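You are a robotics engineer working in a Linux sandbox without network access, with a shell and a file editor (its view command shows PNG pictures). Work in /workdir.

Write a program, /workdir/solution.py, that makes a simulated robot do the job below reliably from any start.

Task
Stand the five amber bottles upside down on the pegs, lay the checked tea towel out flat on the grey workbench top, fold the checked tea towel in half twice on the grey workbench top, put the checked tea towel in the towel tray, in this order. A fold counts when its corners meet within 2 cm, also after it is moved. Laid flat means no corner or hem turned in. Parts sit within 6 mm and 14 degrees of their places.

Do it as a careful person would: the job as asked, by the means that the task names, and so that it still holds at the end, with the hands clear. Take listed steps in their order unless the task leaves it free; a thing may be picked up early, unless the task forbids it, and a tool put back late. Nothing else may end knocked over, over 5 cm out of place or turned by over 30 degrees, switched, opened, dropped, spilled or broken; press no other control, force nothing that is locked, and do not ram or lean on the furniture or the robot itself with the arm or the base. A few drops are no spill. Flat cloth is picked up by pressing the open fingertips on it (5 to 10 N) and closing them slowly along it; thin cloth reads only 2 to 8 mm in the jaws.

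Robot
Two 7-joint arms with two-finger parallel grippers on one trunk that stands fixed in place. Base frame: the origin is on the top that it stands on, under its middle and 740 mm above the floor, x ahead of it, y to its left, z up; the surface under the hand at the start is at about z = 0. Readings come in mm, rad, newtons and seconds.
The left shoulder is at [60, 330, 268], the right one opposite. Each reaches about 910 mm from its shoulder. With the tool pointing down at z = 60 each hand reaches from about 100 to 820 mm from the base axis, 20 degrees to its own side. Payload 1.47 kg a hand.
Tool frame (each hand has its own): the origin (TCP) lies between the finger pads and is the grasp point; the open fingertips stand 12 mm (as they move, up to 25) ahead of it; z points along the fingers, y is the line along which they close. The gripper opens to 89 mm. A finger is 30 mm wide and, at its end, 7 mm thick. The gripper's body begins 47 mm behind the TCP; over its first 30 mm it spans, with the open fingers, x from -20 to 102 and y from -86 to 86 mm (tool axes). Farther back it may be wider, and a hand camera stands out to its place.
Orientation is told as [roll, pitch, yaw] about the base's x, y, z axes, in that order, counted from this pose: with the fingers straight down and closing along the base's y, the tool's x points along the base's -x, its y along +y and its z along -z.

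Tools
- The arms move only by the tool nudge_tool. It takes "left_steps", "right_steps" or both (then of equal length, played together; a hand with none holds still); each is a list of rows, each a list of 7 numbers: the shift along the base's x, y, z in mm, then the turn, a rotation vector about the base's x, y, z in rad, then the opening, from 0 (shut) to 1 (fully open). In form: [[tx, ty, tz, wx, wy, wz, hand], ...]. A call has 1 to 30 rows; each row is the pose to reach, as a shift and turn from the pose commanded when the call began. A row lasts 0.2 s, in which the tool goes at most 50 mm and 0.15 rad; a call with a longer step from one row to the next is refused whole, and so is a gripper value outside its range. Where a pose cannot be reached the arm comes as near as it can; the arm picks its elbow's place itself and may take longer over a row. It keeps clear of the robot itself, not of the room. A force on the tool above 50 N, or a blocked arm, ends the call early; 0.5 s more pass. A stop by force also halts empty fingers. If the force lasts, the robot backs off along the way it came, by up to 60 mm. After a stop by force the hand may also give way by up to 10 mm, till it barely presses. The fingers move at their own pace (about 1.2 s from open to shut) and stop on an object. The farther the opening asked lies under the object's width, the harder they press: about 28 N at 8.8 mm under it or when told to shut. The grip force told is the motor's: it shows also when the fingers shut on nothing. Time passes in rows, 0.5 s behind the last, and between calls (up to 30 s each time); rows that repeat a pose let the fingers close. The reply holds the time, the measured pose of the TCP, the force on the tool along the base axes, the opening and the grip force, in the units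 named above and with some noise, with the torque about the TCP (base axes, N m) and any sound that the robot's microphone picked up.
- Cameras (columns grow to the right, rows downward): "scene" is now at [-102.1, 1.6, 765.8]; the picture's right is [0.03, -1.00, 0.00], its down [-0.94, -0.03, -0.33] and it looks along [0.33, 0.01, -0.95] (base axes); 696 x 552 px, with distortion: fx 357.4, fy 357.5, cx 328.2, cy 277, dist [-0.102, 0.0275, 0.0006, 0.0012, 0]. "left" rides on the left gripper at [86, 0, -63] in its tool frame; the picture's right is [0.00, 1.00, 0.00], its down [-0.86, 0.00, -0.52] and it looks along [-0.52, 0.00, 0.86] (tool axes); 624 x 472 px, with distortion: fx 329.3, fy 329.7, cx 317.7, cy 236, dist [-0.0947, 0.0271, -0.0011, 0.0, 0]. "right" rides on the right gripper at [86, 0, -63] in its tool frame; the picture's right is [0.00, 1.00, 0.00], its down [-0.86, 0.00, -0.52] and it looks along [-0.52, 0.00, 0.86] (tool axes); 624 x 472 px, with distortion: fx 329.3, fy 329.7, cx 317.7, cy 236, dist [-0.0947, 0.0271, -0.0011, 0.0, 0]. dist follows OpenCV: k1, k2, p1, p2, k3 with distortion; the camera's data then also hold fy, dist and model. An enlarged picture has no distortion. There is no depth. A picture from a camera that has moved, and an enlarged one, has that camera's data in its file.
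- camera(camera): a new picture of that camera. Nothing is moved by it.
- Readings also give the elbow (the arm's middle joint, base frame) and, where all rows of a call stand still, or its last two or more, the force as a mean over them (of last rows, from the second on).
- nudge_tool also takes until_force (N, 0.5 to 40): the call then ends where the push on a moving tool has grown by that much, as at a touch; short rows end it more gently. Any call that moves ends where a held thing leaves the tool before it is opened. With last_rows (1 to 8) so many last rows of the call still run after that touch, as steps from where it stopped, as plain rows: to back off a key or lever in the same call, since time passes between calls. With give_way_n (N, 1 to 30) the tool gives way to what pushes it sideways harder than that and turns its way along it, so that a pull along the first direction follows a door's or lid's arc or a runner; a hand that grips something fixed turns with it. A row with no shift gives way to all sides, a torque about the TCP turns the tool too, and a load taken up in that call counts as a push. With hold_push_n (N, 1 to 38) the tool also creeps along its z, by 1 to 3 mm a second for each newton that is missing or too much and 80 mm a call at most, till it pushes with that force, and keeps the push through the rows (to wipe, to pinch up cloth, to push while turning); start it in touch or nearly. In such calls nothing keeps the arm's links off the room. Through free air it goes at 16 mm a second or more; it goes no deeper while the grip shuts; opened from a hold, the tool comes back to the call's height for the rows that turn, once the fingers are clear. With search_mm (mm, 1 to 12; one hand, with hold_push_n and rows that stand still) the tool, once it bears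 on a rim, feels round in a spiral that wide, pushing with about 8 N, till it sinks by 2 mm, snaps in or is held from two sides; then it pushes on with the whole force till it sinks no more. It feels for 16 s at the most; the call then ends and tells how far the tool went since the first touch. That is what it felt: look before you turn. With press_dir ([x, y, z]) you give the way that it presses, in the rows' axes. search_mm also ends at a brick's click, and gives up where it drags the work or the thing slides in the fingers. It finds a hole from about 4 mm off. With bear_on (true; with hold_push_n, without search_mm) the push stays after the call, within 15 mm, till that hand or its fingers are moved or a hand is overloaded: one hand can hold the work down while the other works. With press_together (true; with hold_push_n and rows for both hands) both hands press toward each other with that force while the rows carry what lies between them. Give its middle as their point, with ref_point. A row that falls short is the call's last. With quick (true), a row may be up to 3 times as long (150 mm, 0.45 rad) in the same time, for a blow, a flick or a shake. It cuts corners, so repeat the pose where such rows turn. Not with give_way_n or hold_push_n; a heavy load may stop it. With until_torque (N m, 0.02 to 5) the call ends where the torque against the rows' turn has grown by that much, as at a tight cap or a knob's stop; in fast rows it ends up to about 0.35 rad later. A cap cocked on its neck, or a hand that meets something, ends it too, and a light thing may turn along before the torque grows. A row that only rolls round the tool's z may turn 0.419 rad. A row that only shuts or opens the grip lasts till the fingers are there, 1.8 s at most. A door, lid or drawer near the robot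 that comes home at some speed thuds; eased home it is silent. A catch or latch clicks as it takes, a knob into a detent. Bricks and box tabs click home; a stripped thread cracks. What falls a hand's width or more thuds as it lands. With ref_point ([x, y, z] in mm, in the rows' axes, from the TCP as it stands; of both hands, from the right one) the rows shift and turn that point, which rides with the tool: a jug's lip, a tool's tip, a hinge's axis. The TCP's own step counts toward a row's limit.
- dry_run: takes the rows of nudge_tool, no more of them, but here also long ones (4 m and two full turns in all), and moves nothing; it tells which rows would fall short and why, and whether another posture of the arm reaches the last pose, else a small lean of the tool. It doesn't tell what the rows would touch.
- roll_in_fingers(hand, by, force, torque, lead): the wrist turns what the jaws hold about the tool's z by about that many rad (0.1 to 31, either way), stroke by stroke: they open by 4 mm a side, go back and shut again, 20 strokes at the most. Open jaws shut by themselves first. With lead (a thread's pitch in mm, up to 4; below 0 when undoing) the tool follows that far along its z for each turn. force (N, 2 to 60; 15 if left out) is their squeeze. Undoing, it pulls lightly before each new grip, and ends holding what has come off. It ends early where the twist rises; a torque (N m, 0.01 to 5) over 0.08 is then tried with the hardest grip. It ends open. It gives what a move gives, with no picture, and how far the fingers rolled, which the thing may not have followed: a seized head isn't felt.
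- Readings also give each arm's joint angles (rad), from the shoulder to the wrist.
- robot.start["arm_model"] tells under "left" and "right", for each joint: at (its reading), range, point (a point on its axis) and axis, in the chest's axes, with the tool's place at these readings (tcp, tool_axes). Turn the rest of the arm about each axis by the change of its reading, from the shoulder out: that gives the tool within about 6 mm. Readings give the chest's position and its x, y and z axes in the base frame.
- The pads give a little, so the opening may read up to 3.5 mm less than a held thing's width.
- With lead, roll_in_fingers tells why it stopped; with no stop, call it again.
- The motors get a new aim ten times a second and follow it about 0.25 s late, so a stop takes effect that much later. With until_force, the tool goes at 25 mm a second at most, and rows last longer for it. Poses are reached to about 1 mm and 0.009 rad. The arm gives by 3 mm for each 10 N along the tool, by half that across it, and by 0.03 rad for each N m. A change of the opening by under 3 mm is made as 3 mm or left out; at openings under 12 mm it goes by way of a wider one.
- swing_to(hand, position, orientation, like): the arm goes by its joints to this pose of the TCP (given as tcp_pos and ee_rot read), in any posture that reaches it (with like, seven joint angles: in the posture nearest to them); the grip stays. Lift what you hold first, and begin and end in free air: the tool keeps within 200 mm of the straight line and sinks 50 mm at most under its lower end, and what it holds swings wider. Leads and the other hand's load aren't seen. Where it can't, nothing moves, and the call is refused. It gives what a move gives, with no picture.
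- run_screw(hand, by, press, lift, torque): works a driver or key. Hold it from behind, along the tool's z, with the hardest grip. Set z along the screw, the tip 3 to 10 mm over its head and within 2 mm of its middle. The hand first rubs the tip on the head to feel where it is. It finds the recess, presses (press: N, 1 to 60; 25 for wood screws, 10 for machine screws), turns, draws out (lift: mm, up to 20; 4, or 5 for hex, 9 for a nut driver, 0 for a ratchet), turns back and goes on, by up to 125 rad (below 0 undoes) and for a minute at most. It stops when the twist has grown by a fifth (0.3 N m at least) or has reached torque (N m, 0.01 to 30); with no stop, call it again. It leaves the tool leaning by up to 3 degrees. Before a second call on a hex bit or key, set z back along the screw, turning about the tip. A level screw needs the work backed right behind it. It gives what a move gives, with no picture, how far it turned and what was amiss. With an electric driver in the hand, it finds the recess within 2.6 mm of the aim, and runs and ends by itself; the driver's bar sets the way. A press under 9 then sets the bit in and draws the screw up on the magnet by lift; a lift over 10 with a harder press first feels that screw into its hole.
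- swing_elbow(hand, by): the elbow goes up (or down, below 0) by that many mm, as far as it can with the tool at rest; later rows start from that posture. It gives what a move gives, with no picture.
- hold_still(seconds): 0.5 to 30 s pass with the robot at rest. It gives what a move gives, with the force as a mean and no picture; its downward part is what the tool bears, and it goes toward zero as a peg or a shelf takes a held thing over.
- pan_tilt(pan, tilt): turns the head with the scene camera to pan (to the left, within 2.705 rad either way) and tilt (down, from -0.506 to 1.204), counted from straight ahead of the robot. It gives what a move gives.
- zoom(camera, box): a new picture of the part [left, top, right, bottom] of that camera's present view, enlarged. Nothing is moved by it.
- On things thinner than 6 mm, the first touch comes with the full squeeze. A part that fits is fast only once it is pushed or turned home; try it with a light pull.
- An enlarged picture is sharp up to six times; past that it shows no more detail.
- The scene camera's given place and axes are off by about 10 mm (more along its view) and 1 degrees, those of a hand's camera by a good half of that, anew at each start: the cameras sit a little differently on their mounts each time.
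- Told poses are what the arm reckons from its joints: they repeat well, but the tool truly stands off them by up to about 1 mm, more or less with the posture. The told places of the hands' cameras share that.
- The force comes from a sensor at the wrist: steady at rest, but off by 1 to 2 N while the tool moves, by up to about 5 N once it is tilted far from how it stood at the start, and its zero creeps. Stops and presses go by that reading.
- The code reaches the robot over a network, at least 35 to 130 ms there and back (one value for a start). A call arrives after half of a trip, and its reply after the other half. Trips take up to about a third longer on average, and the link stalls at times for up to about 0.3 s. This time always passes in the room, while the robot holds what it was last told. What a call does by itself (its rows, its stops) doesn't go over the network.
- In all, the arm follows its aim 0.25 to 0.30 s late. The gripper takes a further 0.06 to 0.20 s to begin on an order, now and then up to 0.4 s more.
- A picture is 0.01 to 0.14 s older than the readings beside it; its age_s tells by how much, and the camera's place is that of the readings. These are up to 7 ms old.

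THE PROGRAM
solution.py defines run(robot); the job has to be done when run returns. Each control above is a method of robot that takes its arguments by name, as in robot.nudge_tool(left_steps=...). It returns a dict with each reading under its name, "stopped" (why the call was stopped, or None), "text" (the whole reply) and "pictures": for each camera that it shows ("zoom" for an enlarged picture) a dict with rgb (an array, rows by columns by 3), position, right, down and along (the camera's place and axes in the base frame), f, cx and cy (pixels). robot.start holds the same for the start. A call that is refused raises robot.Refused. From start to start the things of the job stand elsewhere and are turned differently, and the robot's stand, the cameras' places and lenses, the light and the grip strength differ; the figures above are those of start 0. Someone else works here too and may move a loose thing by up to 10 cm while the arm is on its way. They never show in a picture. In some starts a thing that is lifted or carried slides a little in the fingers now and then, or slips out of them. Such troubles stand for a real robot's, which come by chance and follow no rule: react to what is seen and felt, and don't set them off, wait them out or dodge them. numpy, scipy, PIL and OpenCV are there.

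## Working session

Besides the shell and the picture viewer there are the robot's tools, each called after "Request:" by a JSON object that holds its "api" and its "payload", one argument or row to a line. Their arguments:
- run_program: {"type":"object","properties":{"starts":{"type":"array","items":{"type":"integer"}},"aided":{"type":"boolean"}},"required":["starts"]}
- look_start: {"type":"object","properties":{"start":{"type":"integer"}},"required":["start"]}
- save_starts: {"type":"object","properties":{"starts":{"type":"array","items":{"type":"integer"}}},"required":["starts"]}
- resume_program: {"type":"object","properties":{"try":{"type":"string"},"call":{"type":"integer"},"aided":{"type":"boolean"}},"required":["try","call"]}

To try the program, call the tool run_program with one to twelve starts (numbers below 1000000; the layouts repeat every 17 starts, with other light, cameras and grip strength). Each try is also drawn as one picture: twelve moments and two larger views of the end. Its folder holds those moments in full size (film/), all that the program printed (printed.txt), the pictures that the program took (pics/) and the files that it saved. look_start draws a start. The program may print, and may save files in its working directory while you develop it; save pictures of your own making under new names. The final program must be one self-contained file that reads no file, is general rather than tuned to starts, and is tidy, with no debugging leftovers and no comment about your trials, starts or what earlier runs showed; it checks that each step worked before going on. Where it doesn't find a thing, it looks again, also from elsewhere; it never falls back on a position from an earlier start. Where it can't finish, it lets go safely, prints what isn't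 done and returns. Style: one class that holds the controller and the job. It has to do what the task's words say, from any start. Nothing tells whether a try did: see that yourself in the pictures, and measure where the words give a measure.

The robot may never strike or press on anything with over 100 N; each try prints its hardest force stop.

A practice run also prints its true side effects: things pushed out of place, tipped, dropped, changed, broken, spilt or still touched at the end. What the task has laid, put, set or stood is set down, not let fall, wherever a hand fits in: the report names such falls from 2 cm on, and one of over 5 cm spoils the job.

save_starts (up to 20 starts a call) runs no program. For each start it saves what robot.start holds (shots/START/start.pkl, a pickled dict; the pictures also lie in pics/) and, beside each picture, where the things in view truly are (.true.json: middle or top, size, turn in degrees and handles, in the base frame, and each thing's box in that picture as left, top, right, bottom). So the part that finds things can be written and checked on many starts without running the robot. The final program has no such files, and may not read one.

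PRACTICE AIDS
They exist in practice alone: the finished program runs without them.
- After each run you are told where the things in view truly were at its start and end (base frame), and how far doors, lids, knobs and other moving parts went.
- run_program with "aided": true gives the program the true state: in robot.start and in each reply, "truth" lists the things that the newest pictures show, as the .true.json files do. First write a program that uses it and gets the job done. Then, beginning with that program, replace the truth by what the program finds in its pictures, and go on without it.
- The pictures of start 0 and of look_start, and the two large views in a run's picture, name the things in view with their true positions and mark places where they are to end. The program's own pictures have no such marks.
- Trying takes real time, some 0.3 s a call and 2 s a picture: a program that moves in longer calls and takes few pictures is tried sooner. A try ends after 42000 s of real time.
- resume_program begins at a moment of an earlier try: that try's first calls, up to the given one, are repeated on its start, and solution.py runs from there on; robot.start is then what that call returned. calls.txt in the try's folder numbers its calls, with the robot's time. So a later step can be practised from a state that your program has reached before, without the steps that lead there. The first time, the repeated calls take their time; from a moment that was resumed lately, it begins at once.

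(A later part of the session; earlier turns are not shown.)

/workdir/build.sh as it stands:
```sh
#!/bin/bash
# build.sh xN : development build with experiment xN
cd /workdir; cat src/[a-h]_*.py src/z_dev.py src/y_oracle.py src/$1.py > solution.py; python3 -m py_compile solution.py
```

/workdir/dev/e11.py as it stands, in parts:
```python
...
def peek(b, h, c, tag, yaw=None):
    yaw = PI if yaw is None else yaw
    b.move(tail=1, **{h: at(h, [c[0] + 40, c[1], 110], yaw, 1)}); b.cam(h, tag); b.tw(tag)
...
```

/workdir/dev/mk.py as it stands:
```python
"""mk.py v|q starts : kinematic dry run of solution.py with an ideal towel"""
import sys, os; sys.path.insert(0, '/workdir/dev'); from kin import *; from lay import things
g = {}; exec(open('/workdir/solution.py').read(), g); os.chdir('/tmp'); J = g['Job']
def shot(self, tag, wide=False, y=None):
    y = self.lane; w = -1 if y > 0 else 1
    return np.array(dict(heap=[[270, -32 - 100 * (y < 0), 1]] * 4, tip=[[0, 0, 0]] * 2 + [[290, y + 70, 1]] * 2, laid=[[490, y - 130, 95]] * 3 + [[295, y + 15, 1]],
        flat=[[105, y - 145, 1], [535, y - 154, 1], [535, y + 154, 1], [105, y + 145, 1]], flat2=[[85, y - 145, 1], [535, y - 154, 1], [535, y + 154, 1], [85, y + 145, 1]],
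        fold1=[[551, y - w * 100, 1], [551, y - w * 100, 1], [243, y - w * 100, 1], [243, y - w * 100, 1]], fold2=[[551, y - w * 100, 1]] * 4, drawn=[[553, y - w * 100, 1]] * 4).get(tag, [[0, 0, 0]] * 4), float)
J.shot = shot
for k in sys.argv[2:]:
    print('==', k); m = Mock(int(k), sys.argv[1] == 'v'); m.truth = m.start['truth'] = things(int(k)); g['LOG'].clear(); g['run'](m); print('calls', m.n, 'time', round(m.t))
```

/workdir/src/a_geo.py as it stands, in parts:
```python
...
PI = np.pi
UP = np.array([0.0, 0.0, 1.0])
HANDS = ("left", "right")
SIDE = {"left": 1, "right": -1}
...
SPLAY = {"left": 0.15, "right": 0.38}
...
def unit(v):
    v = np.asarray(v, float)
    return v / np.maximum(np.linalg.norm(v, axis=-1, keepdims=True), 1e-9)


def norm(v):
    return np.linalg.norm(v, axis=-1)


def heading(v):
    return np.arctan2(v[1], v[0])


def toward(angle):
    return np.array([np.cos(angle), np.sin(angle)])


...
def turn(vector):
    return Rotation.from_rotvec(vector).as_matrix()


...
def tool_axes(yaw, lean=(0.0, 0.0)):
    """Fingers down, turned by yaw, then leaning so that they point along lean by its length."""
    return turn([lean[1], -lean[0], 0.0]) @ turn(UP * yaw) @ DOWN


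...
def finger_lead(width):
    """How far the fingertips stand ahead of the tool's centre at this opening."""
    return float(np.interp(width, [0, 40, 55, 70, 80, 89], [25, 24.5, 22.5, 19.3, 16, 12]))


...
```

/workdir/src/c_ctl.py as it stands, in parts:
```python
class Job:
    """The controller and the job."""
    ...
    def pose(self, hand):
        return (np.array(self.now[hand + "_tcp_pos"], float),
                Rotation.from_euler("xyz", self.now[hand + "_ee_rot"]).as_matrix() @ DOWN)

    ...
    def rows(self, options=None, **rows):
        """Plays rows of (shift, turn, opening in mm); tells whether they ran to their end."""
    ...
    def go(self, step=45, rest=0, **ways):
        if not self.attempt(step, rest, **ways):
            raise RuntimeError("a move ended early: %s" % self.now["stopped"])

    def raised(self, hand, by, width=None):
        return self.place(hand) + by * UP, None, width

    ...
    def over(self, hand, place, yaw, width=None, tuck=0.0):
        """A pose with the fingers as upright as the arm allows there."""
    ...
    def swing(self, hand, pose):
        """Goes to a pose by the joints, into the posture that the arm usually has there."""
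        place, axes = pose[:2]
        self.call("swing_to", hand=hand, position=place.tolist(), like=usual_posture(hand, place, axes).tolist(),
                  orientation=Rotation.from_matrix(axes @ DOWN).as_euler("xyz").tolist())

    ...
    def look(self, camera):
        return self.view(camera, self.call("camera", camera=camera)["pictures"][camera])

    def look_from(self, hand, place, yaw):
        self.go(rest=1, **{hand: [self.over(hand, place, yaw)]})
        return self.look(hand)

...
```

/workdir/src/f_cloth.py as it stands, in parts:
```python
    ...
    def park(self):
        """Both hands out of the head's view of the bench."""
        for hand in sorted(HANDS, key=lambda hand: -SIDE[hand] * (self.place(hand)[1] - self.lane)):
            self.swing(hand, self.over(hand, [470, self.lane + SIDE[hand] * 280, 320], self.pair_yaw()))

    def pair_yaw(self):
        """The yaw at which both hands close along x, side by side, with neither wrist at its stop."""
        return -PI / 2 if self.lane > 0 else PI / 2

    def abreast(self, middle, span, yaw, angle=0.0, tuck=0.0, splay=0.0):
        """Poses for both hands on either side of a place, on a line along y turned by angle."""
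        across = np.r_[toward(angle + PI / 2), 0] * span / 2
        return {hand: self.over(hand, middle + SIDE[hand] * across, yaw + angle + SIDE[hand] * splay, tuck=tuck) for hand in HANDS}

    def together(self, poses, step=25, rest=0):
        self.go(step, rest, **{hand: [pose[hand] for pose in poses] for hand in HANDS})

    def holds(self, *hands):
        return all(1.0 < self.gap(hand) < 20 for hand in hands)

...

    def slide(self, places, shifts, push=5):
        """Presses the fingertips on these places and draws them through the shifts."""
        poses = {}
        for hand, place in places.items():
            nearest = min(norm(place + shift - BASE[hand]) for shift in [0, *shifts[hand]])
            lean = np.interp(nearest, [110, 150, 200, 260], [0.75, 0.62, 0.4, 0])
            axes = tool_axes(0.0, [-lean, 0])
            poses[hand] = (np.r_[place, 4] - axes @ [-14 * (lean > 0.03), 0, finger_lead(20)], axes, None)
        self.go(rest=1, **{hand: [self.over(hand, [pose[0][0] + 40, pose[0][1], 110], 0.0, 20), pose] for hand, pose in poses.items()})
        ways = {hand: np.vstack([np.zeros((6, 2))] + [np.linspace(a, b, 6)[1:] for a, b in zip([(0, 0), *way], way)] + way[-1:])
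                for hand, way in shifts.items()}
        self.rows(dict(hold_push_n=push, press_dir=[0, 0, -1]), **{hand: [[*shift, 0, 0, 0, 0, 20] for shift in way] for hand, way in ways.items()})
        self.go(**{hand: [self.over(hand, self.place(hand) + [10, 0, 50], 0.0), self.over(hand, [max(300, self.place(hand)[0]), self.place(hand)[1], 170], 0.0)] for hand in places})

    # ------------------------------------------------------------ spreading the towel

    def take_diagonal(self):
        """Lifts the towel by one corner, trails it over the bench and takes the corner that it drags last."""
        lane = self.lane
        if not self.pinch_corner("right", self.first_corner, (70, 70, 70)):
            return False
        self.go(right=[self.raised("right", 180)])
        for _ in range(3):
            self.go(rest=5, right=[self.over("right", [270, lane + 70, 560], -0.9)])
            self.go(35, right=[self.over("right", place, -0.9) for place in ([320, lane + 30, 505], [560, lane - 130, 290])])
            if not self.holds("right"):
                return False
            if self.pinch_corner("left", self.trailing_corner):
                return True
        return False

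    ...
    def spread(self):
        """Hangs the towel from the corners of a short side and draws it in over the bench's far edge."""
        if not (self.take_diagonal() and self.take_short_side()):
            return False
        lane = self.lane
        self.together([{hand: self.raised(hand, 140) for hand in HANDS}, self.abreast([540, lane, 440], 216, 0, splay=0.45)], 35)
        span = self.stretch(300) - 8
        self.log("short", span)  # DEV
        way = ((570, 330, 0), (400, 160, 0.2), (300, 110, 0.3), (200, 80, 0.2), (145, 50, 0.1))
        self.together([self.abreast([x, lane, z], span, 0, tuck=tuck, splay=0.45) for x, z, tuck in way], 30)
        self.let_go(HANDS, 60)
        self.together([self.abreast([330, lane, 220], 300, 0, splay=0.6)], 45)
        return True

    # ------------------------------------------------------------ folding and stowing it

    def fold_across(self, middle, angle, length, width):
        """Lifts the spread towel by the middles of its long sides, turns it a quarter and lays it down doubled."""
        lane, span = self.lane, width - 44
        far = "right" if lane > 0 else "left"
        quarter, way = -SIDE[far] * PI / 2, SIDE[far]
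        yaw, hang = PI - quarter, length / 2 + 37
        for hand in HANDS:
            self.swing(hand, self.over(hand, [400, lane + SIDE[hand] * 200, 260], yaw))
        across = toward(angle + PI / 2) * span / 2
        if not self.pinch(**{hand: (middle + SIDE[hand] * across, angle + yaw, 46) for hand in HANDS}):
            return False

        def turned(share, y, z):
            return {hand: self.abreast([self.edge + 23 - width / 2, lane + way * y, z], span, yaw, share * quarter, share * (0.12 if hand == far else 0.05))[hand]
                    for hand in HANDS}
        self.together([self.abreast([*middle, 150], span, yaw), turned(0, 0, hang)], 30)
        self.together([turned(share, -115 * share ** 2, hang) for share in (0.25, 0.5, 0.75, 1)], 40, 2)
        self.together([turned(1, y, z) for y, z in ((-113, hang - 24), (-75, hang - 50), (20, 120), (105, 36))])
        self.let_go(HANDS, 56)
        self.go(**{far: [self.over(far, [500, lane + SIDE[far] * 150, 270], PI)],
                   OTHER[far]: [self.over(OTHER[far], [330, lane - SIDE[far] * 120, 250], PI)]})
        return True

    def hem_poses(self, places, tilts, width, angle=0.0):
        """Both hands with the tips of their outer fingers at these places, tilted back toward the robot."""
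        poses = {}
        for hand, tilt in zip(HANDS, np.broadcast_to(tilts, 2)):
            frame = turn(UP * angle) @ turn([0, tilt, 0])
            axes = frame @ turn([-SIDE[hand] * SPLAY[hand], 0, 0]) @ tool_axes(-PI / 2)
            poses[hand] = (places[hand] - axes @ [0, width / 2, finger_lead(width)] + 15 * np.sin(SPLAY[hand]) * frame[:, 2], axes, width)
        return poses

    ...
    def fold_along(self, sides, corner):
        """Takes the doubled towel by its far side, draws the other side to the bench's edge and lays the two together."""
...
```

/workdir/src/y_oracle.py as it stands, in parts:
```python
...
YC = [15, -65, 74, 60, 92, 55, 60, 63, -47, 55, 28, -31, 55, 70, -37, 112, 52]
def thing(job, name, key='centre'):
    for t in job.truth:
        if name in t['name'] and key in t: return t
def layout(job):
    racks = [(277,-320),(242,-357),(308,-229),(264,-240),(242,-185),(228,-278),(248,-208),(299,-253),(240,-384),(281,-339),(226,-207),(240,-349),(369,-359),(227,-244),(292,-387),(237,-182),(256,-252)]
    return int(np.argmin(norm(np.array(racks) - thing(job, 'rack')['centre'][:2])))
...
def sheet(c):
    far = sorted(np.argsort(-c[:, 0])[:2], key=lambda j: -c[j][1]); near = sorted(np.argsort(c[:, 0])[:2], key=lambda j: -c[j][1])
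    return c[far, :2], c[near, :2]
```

View /tmp/a.png

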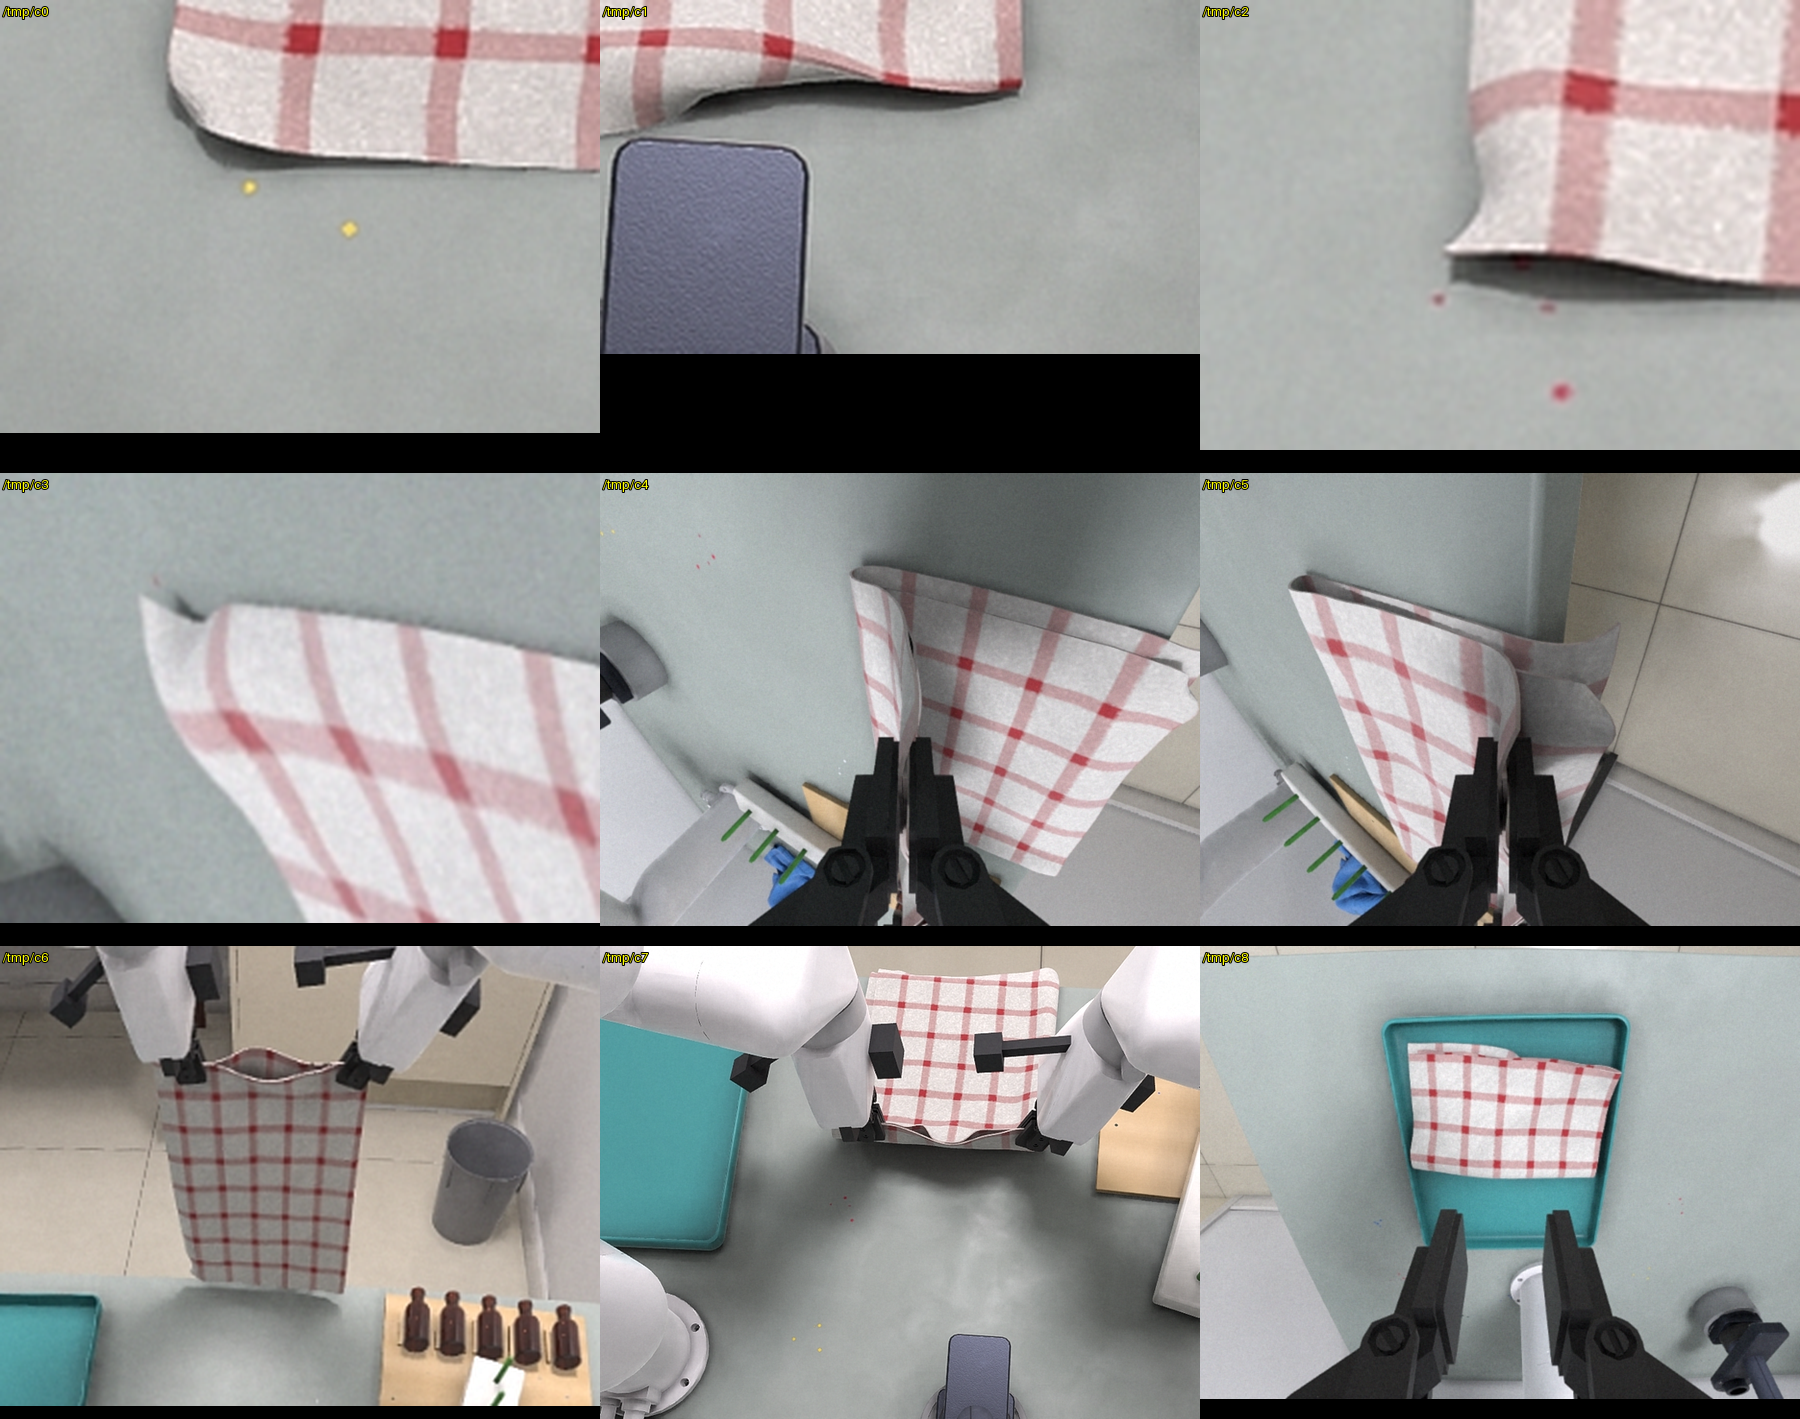

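```bash
cd /workdir && python3 - <<'E'
s=open('src/f_cloth.py').read()
a=s.index('    def slide(self'); b=s.index('    # ------------------------------------------------------------ spreading')
s=s[:a]+'''    def slide(self, places, shifts, push=3):
        """Presses the fingertips on the cloth at these places and moves it by the shifts."""
        for hand in HANDS:
            self.swing(hand, self.hem_poses({hand: np.r_[places[hand] + [0, SIDE[hand] * 70], 200] for hand in HANDS}, 0, 16)[hand])
        self.together([self.hem_poses({hand: np.r_[places[hand], z] for hand in HANDS}, 0, 16) for z in (90, 9)], 35, 1)
        count = int(max(norm(shift) for shift in shifts.values()) / 8) + 2
        shares = np.r_[np.zeros(7), np.linspace(0, 1, min(count, 21))[1:], 1]
        self.rows(dict(hold_push_n=push, press_dir=[0, 0, -1]),
                  **{hand: [[*(share * shifts[hand]), 0, 0, 0, 0, 16] for share in shares] for hand in HANDS})
        self.together([{hand: self.raised(hand, 90) for hand in HANDS}], 30)

    def hem_poses(self, places, tilts, width, angle=0.0, under=0):
        """Both hands closing along x with their fingertips at these places, tilted back toward the robot.

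        With under = 1 the places are those of the outer fingers' tips."""
        poses = {}
        for hand, tilt in zip(HANDS, np.broadcast_to(tilts, 2)):
            frame = turn(UP * angle) @ turn([0, tilt, 0])
            axes = frame @ turn([-SIDE[hand] * self.splay[hand], 0, 0]) @ tool_axes(self.hem_yaw)
            back = finger_lead(width) * axes[:, 2] - 15 * np.sin(self.splay[hand]) * frame[:, 2] + under * width / 2 * frame[:, 0]
            poses[hand] = (places[hand] - back, axes, width)
        return poses

    def hem_way(self, way, width=0, under=0):
        """Poses along a way of (x, z, tilt), each hand at its own y."""
        return [self.hem_poses({hand: np.array([x, self.sides[hand], z]) for hand in HANDS}, tilt, width, 0.0, under) for x, z, tilt in way]

    def take_hem(self):
        """Scoops up the edge of the cloth that overhangs the bench and grips it by its faces."""
        edge = self.edge
        self.together(self.hem_way([(edge + 30, 120, 0.3), (edge + 46, 30, 0.6)], 80, 1), 35, 1)
        self.peek("above")  # DEV
        scoop = self.hem_way([(edge + x, z, 0.6) for x, z in ((46, -26), (14, -25), (10, -9), (6, 5))], 80, 1)
        self.together(scoop, 15, 1)
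        self.peek("scooped")  # DEV
        self.together([self.hem_way([(edge + 6, 5, 0.6)], width, 1)[0] for width in (64, 48, 36, 24, 12, 0, 0)], 15, 1)
        if not self.holds(*HANDS):
            return False
        self.together(self.hem_way([(edge, 30, 0.5)]), 15)
        before = {hand: self.place(hand)[1] for hand in HANDS}
        self.rows(dict(until_force=2), **{hand: [[0, SIDE[hand] * shift, 0, 0, 0, 0, 0] for shift in (2, 4, 6)] for hand in HANDS})
        self.sides = {hand: self.sides[hand] + self.place(hand)[1] - before[hand] - SIDE[hand] for hand in HANDS}
        self.log("stretched", [self.place(hand)[1] - before[hand] for hand in HANDS])  # DEV
        self.peek("gripped")  # DEV
        return True

    def drop_hem(self, away=None):
        """Opens the jaws a little and draws the fingers off the cloth, by default along themselves."""
        ways = {hand: -45 * self.pose(hand)[1][:, 2] if away is None else np.array(away) for hand in HANDS}
        self.rows(**{hand: [[*(share * way + up * UP), 0, 0, 0, 22] for share, up in ((0, 0), (0, 0), (0, 0), (0.3, 0), (0.6, 0), (1, 0), (1, 35), (1, 70))]
                     for hand, way in ways.items()})

    def push_out(self, hem, overhang):
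        """Slides the cloth till its far edge, now at these x beside each hand, overhangs the bench."""
        self.slide({hand: np.array([min(hem[hand], self.edge + 10) - 55, self.sides[hand]]) for hand in HANDS},
                   {hand: np.array([self.edge + overhang - hem[hand], 0]) for hand in HANDS}, self.push)

'''+s[b:]
s=s.replace("[270, lane + 70, 560], -0.9)])","[235, lane + 110, 560], -0.9)])").replace("([320, lane + 30, 505], [560, lane - 130, 290])","([280, lane + 80, 505], [575, lane - 150, 280])")
s=s.replace("self.abreast([540, lane, 440], 216, 0, splay=0.45)","self.abreast([540, lane, 440], 196, 0, splay=0.45)")
a=s.index('    # ------------------------------------------------------------ folding and stowing')
s=s[:a]+'''    def spread_again(self):
        """Takes the towel by the faces of its far hem and draws it in once more."""
        if not self.take_hem():
            return False
        self.together(self.hem_way([(470, 200, 0.1)]), 35)
        shift = self.lane - np.mean(list(self.sides.values()))
        self.sides = {hand: y + shift for hand, y in self.sides.items()}
        self.together(self.hem_way([(460, 400, -0.25), (545, 440, -0.45)]), 35, 2)
        self.shot("hang", True)  # DEV
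        self.together(self.hem_way([(570, 330, -0.35), (400, 160, 0.1), (300, 100, 0.3), (200, 60, 0.55), (118, 32, 0.7)]), 30, 1)
        self.shot("drawn")  # DEV
        self.drop_hem([-15, 0, 40])
        self.together([self.abreast([330, self.lane, 220], 300, self.hem_yaw)], 45)
        return True

'''+s[a:]
a=s.index('    def hem_poses',s.index('def fold_across'))
s=s[:a]+'''    def fold_along(self):
        """Takes the doubled towel by its far side and turns that over onto the near side."""
        if not self.take_hem():
            return False
        self.together(self.hem_way([(self.edge + 10, 100, 0.3), (self.edge + 30, 140, 0.1)]), 20, 1)
        x, shift = self.fold_goal()
        self.sides = {hand: y + shift for hand, y in self.sides.items()}
        self.together(self.hem_way([(x + 120, 138, -0.15), (x + 55, 88, -0.4)]), 20, 1)
        self.peek("flip")  # DEV
        x, shift = self.fold_goal()
        self.sides = {hand: y + shift for hand, y in self.sides.items()}
        self.together(self.hem_way([(x + 12, 32, -0.55), (x, 16, -0.55)]), 15, 1)
        self.peek("over")  # DEV
        self.drop_hem()
        return True

    def stow(self, middle):
        """Takes the folded towel by its spine, its middle at this y, and lays it down in the tray."""
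        if not self.take_hem():
            return False
        self.together(self.hem_way([(self.edge - 20, 90, 0.4), (self.edge - 65, 185, 0.2)]), 25)
        centre, angle = self.tray[:2], self.tray[2]

        def over_tray(along, z):
            places = {hand: np.r_[centre + along * toward(angle) + (self.sides[hand] - middle) * toward(angle + PI / 2), z] for hand in HANDS}
            return self.hem_poses(places, (np.interp(places["left"][0], [210, 300, 380], [0.65, 0.4, 0.3]), 0.15), 0, angle)
        self.together([over_tray(-75, 185)], 30, 3)
        self.shot("hang3", True)  # DEV
        self.together([over_tray(*step) for step in ((-75, 140), (-40, 108), (60, 35), (90, 20))], 18, 1)
        self.peek("down")  # DEV
        self.drop_hem()
        self.go(right=[self.over("right", [430, centre[1] - 220, 250], -PI / 2)], left=[self.over("left", [420, centre[1] + 180, 250], -PI / 2)])
        return True
'''
s=s.replace("self.edge + 23 - width / 2","self.edge - 6 - width / 2")
open('src/f_cloth.py','w').write(s)
E
cat > src/x3.py <<'E'
ORDER = [13, 9, 5, 3, 2, 7, 12, 0, 1, 8, 11, 14]
def first_corner(self):
    c = self.shot('heap'); return c[0, :2], 1.1
def trailing_corner(self):
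    c = self.shot('tip'); d = self.place('right')[:2] - c[2, :2]; self.log('trail', norm(d))
    return (c[2, :2], heading(d)) if norm(d) > 190 and c[2, 2] < 15 else None
def flap_corner(self):
    c = self.shot('laid'); a = heading(self.place('right')[:2] - c[3, :2]); self.log('side', norm(c[3] - c[0]))
    if norm(c[3] - c[0]) < 235: return None
    along, inward, closing = dict(P2=(56, 16, 0), P3=(30, 30, -PI / 4), P4=(50, 50, PI / 4), P5=(16, 56, PI / 2))[self.style]
    place = c[3, :2] + along * toward(a) + inward * toward(a + PI / 2)
    return place - 25 * toward(a + closing), a + closing
def fold_goal(self):
    c = self.shot('lower'); low, held = c[self.free].mean(0), c[self.held].mean(0)
    hand = self.corner_hand; place, axes = self.pose(hand)
    if not hasattr(self, 'depth'):
        d = unit(np.cross(axes[:, 1], [0, 1, 0])); d *= -np.sign(d[2]); tip = place + 25 * axes[:, 2] + 15 * np.sin(self.splay[hand]) * d
        self.depth = np.clip((tip - held) @ d, 5, 35); self.log('depth', self.depth)
    return low[0] + self.depth + 2, low[1] - held[1]
Job.first_corner, Job.trailing_corner, Job.flap_corner, Job.fold_goal = first_corner, trailing_corner, flap_corner, fold_goal
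def finish(job):
    lane = job.lane; job.park(); c = job.shot('fold1')
    if np.ptp(c[:, 1]) > 90: return
    job.splay, job.hem_yaw = SPLAY, -PI / 2
    o = np.argsort(c[:, 0]); job.free, job.held = o[:2], o[2:]; corner = c[o[2:], :2].mean(0); way = -1 if lane > 0 else 1
    job.corner_hand = 'left' if way < 0 else 'right'
    ys = sorted([corner[1] + way * 35, corner[1] + way * 197]); job.sides = dict(right=ys[0], left=ys[1])
    job.push_out({h: corner[0] for h in HANDS}, 22)
    if not job.fold_along(): return
    job.park(); c = job.shot('fold2'); o = c[:, :2].mean(0)
    job.log('SPREAD', norm(c[:, None] - c[None]).max())
    if norm(c[:, :2] - o).max() > 70: return
    job.swing('left', job.over('left', [o[0] + 40, o[1] + 20, 200], -1.2 * way)); job.tag = 'stack'; job.look_from('left', [o[0] + 10, o[1] + way * 20, 100], -PI / 2 if way < 0 else PI / 2)
    job.go(left=[job.raised('left', 120)]); job.park()
    ys = sorted([o[1] + way * 32, o[1] + way * 195]); job.sides = dict(right=ys[0], left=ys[1])
    job.push_out({h: o[0] + 151 for h in HANDS}, 27)
    if not job.stow(o[1] + way * 109): return
    job.park(); job.swing('left', job.over('left', [job.tray[0] + 100, job.tray[1], 300], PI)); job.tag = 'tray'; job.look('left')
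    c = job.shot('tray', y=job.tray[1]); job.log('SPREAD', norm(c[:, None] - c[None]).max())
def experiment(job):
    job.scene = job.look('scene'); k = layout(job); lane = job.lane = YC[k]; i = ORDER.index(k) if k in ORDER else 0
    job.style = ['P2', 'P3', 'P4', 'P5'][i % 4]; job.push = [2, 4, 2][i // 4]; job.log('variant', job.style, job.push)
    job.park(); job.shot('scene', True); T = thing(job, 'tray', 'top'); job.tray = np.array([*T['top'][:2], np.radians(T['yaw'] - 90)])
    job.swing('left', job.over('left', [470, lane + 300, 320], .8))
    if not job.spread(): return
    job.park(); c = job.shot('rough'); far, near = sheet(c)
    if norm(far[0] - far[1]) < 270 or far[:, 0].min() < 400: return
    job.splay, job.hem_yaw = dict(left=0.0, right=0.0), job.pair_yaw()
    job.sides = {h: far[j, 1] - SIDE[h] * 35 for j, h in enumerate(HANDS)}
    job.push_out({h: .88 * far[j, 0] + .12 * far[1 - j, 0] for j, h in enumerate(HANDS)}, 22)
    if not job.spread_again(): return
    job.park(); c = job.shot('flat'); far, near = sheet(c)
    if norm(near[0] - near[1]) < 270: return
    ey = unit(near[0] - near[1]); ex = np.array([ey[1], -ey[0]])
    if not job.fold_across(near.mean(0) + ex * 229, heading(ex), 451, 308): return
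    finish(job)
E
./build.sh x3 && python3 - <<'E'
s=open('/workdir/dev/mk.py').read()
s=s.replace("fold1=[[551, y - w * 100, 1], [551, y - w * 100, 1], [243, y - w * 100, 1], [243, y - w * 100, 1]], fold2=[[551, y - w * 100, 1]] * 4, drawn=[[553, y - w * 100, 1]] * 4)","fold1=[[522, y - w * 100, 1], [522, y - w * 100, 1], [214, y - w * 100, 1], [214, y - w * 100, 1]], fold2=[[365, y - w * 100, 1]] * 4, lower=[[560, y - w * 100, 160]] * 2 + [[362, y - w * 100, 1]] * 2, rough=[[105, y - 145, 1], [515, y - 154, 1], [545, y + 154, 1], [105, y + 145, 1]])").replace("flat=[[105, y - 145, 1], [535, y - 154, 1], [535, y + 154, 1], [105, y + 145, 1]]","flat=[[92, y - 154, 1], [535, y - 154, 1], [535, y + 154, 1], [92, y + 154, 1]]")
open('/workdir/dev/mk.py','w').write(s)
E
python3 dev/mk.py q 13 9 5 3 2 7 12 0 1 8 11 14 15 2>&1 | cut -c1-200
```

```text
== 13
66 {'FAST left': 12} l[236, -35, 36] r[500, -35, 36]
67 {'FAST left': 3} l[236, -35, 111] r[500, -35, 111]
91 {'FAST right': 0, 'LIMIT right': (1, 7), 'FAST left': 2} l[370, 144, 39] r[369, -42, 41]
94 {'LIMIT right': (0, 7), 'FAST left': 6, 'FAST right': 7} l[347, 150, 147] r[347, -58, 146]
calls 129 time 246
== 9
66 {'FAST left': 11} l[236, -50, 36] r[500, -50, 36]
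91 {'FAST right': 0, 'FAST left': 1, 'LIMIT right': (1, 7)} l[370, 129, 39] r[369, -56, 41]
94 {'LIMIT right': (0, 7), 'FAST left': 6, 'FAST right': 7, 'ELBOW': -101} l[347, 135, 147] r[347, -73, 146]
calls 129 time 246
== 5
66 {'FAST left': 11} l[236, -50, 36] r[500, -50, 36]
68 {'FAST left': 0} l[330, 175, 250] r[500, -95, 270]
91 {'FAST right': 0, 'FAST left': 1, 'LIMIT right': (1, 7)} l[370, 129, 39] r[369, -56, 41]
94 {'LIMIT right': (0, 7), 'FAST left': 6, 'FAST right': 7, 'ELBOW': -102} l[347, 135, 147] r[347, -73, 146]
calls 129 time 245
== 3
66 {'FAST left': 11} l[236, -45, 36] r[500, -45, 36]
91 {'FAST right': 0, 'FAST left': 1, 'LIMIT right': (1, 7)} l[370, 134, 39] r[369, -51, 41]
94 {'LIMIT right': (0, 7), 'FAST left': 6, 'FAST right': 7} l[347, 140, 147] r[347, -68, 146]
calls 129 time 247
== 2
66 {'FAST left': 12} l[236, -31, 36] r[500, -31, 36]
67 {'FAST left': 3} l[236, -31, 111] r[500, -31, 111]
91 {'FAST right': 0, 'LIMIT right': (1, 7)} l[370, 148, 39] r[369, -37, 41]
94 {'LIMIT right': (0, 7), 'LIMIT left': (5, 4), 'FAST left': 6, 'SHORT right': (7, 21, np.float64(0.04))} l[346, 154, 147] r[356, -42, 131]
calls 129 time 245
== 7
66 {'FAST left': 11} l[236, -42, 36] r[500, -42, 36]
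91 {'FAST right': 0, 'FAST left': 1, 'LIMIT right': (1, 7)} l[370, 137, 39] r[369, -48, 41]
94 {'LIMIT right': (0, 7), 'FAST left': 6, 'FAST right': 7} l[347, 144, 147] r[347, -65, 146]
calls 129 time 246
== 12
66 {'FAST left': 11} l[236, -50, 36] r[500, -50, 36]
91 {'FAST right': 0, 'FAST left': 1, 'LIMIT right': (1, 7)} l[370, 129, 39] r[369, -56, 41]
94 {'LIMIT right': (0, 7), 'FAST left': 6, 'FAST right': 7, 'ELBOW': -102} l[347, 136, 147] r[347, -73, 146]
calls 129 time 245
== 0
91 {'FAST left': 1, 'LIMIT left': (1, 7), 'FAST right': 1, 'LIMIT right': (1, 7)} l[370, 89, 39] r[369, -96, 40]
94 {'LIMIT left': (0, 7), 'LIMIT right': (0, 7), 'FAST left': 6, 'ELBOW': -126} l[347, 96, 147] r[347, -113, 146]
calls 129 time 246
== 1
91 {'FAST left': 1, 'FAST right': 2, 'LIMIT right': (2, 7), 'LIMIT left': (4, 7)} l[370, 41, 39] r[369, -144, 40]
94 {'LIMIT left': (0, 7), 'LIMIT right': (0, 7), 'FAST left': 7, 'ELBOW': -122} l[346, 48, 147] r[347, -161, 146]
calls 129 time 243
== 8
68 {'FAST right': 0} l[500, 103, 270] r[330, -167, 250]
91 {'FAST left': 1, 'LIMIT left': (1, 7), 'LIMIT right': (1, 7), 'FAST right': 2} l[370, 59, 39] r[369, -126, 40]
94 {'LIMIT left': (0, 7), 'LIMIT right': (0, 7), 'SHORT left': (6, 9, np.float64(0.04))} l[361, 63, 120] r[347, -143, 146]
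calls 129 time 243
== 11
91 {'FAST left': 1, 'LIMIT left': (1, 7), 'FAST right': 1, 'LIMIT right': (1, 7)} l[370, 75, 39] r[369, -110, 41]
94 {'LIMIT left': (0, 7), 'LIMIT right': (0, 7), 'FAST left': 6, 'FAST right': 7} l[346, 82, 147] r[347, -127, 146]
calls 129 time 242
== 14
91 {'FAST left': 1, 'FAST right': 1, 'LIMIT right': (1, 7), 'LIMIT left': (2, 7)} l[370, 69, 39] r[369, -116, 41]
94 {'LIMIT left': (0, 7), 'LIMIT right': (0, 7), 'FAST left': 6, 'FAST right': 7} l[346, 76, 147] r[347, -133, 146]
calls 129 time 243
== 15
68 {'GAP': (13, 'wrist', 'wrist')} l[236, 227, 262] r[500, 227, 262]
69 {'GAP': (15, 'wrist', 'wrist')} l[236, 7, 36] r[500, 7, 36]
97 {'LIMIT left': (4, 4), 'FAST left': 5, 'ELBOW': -149} l[346, 192, 147] r[347, -16, 146]
calls 132 time 262
```

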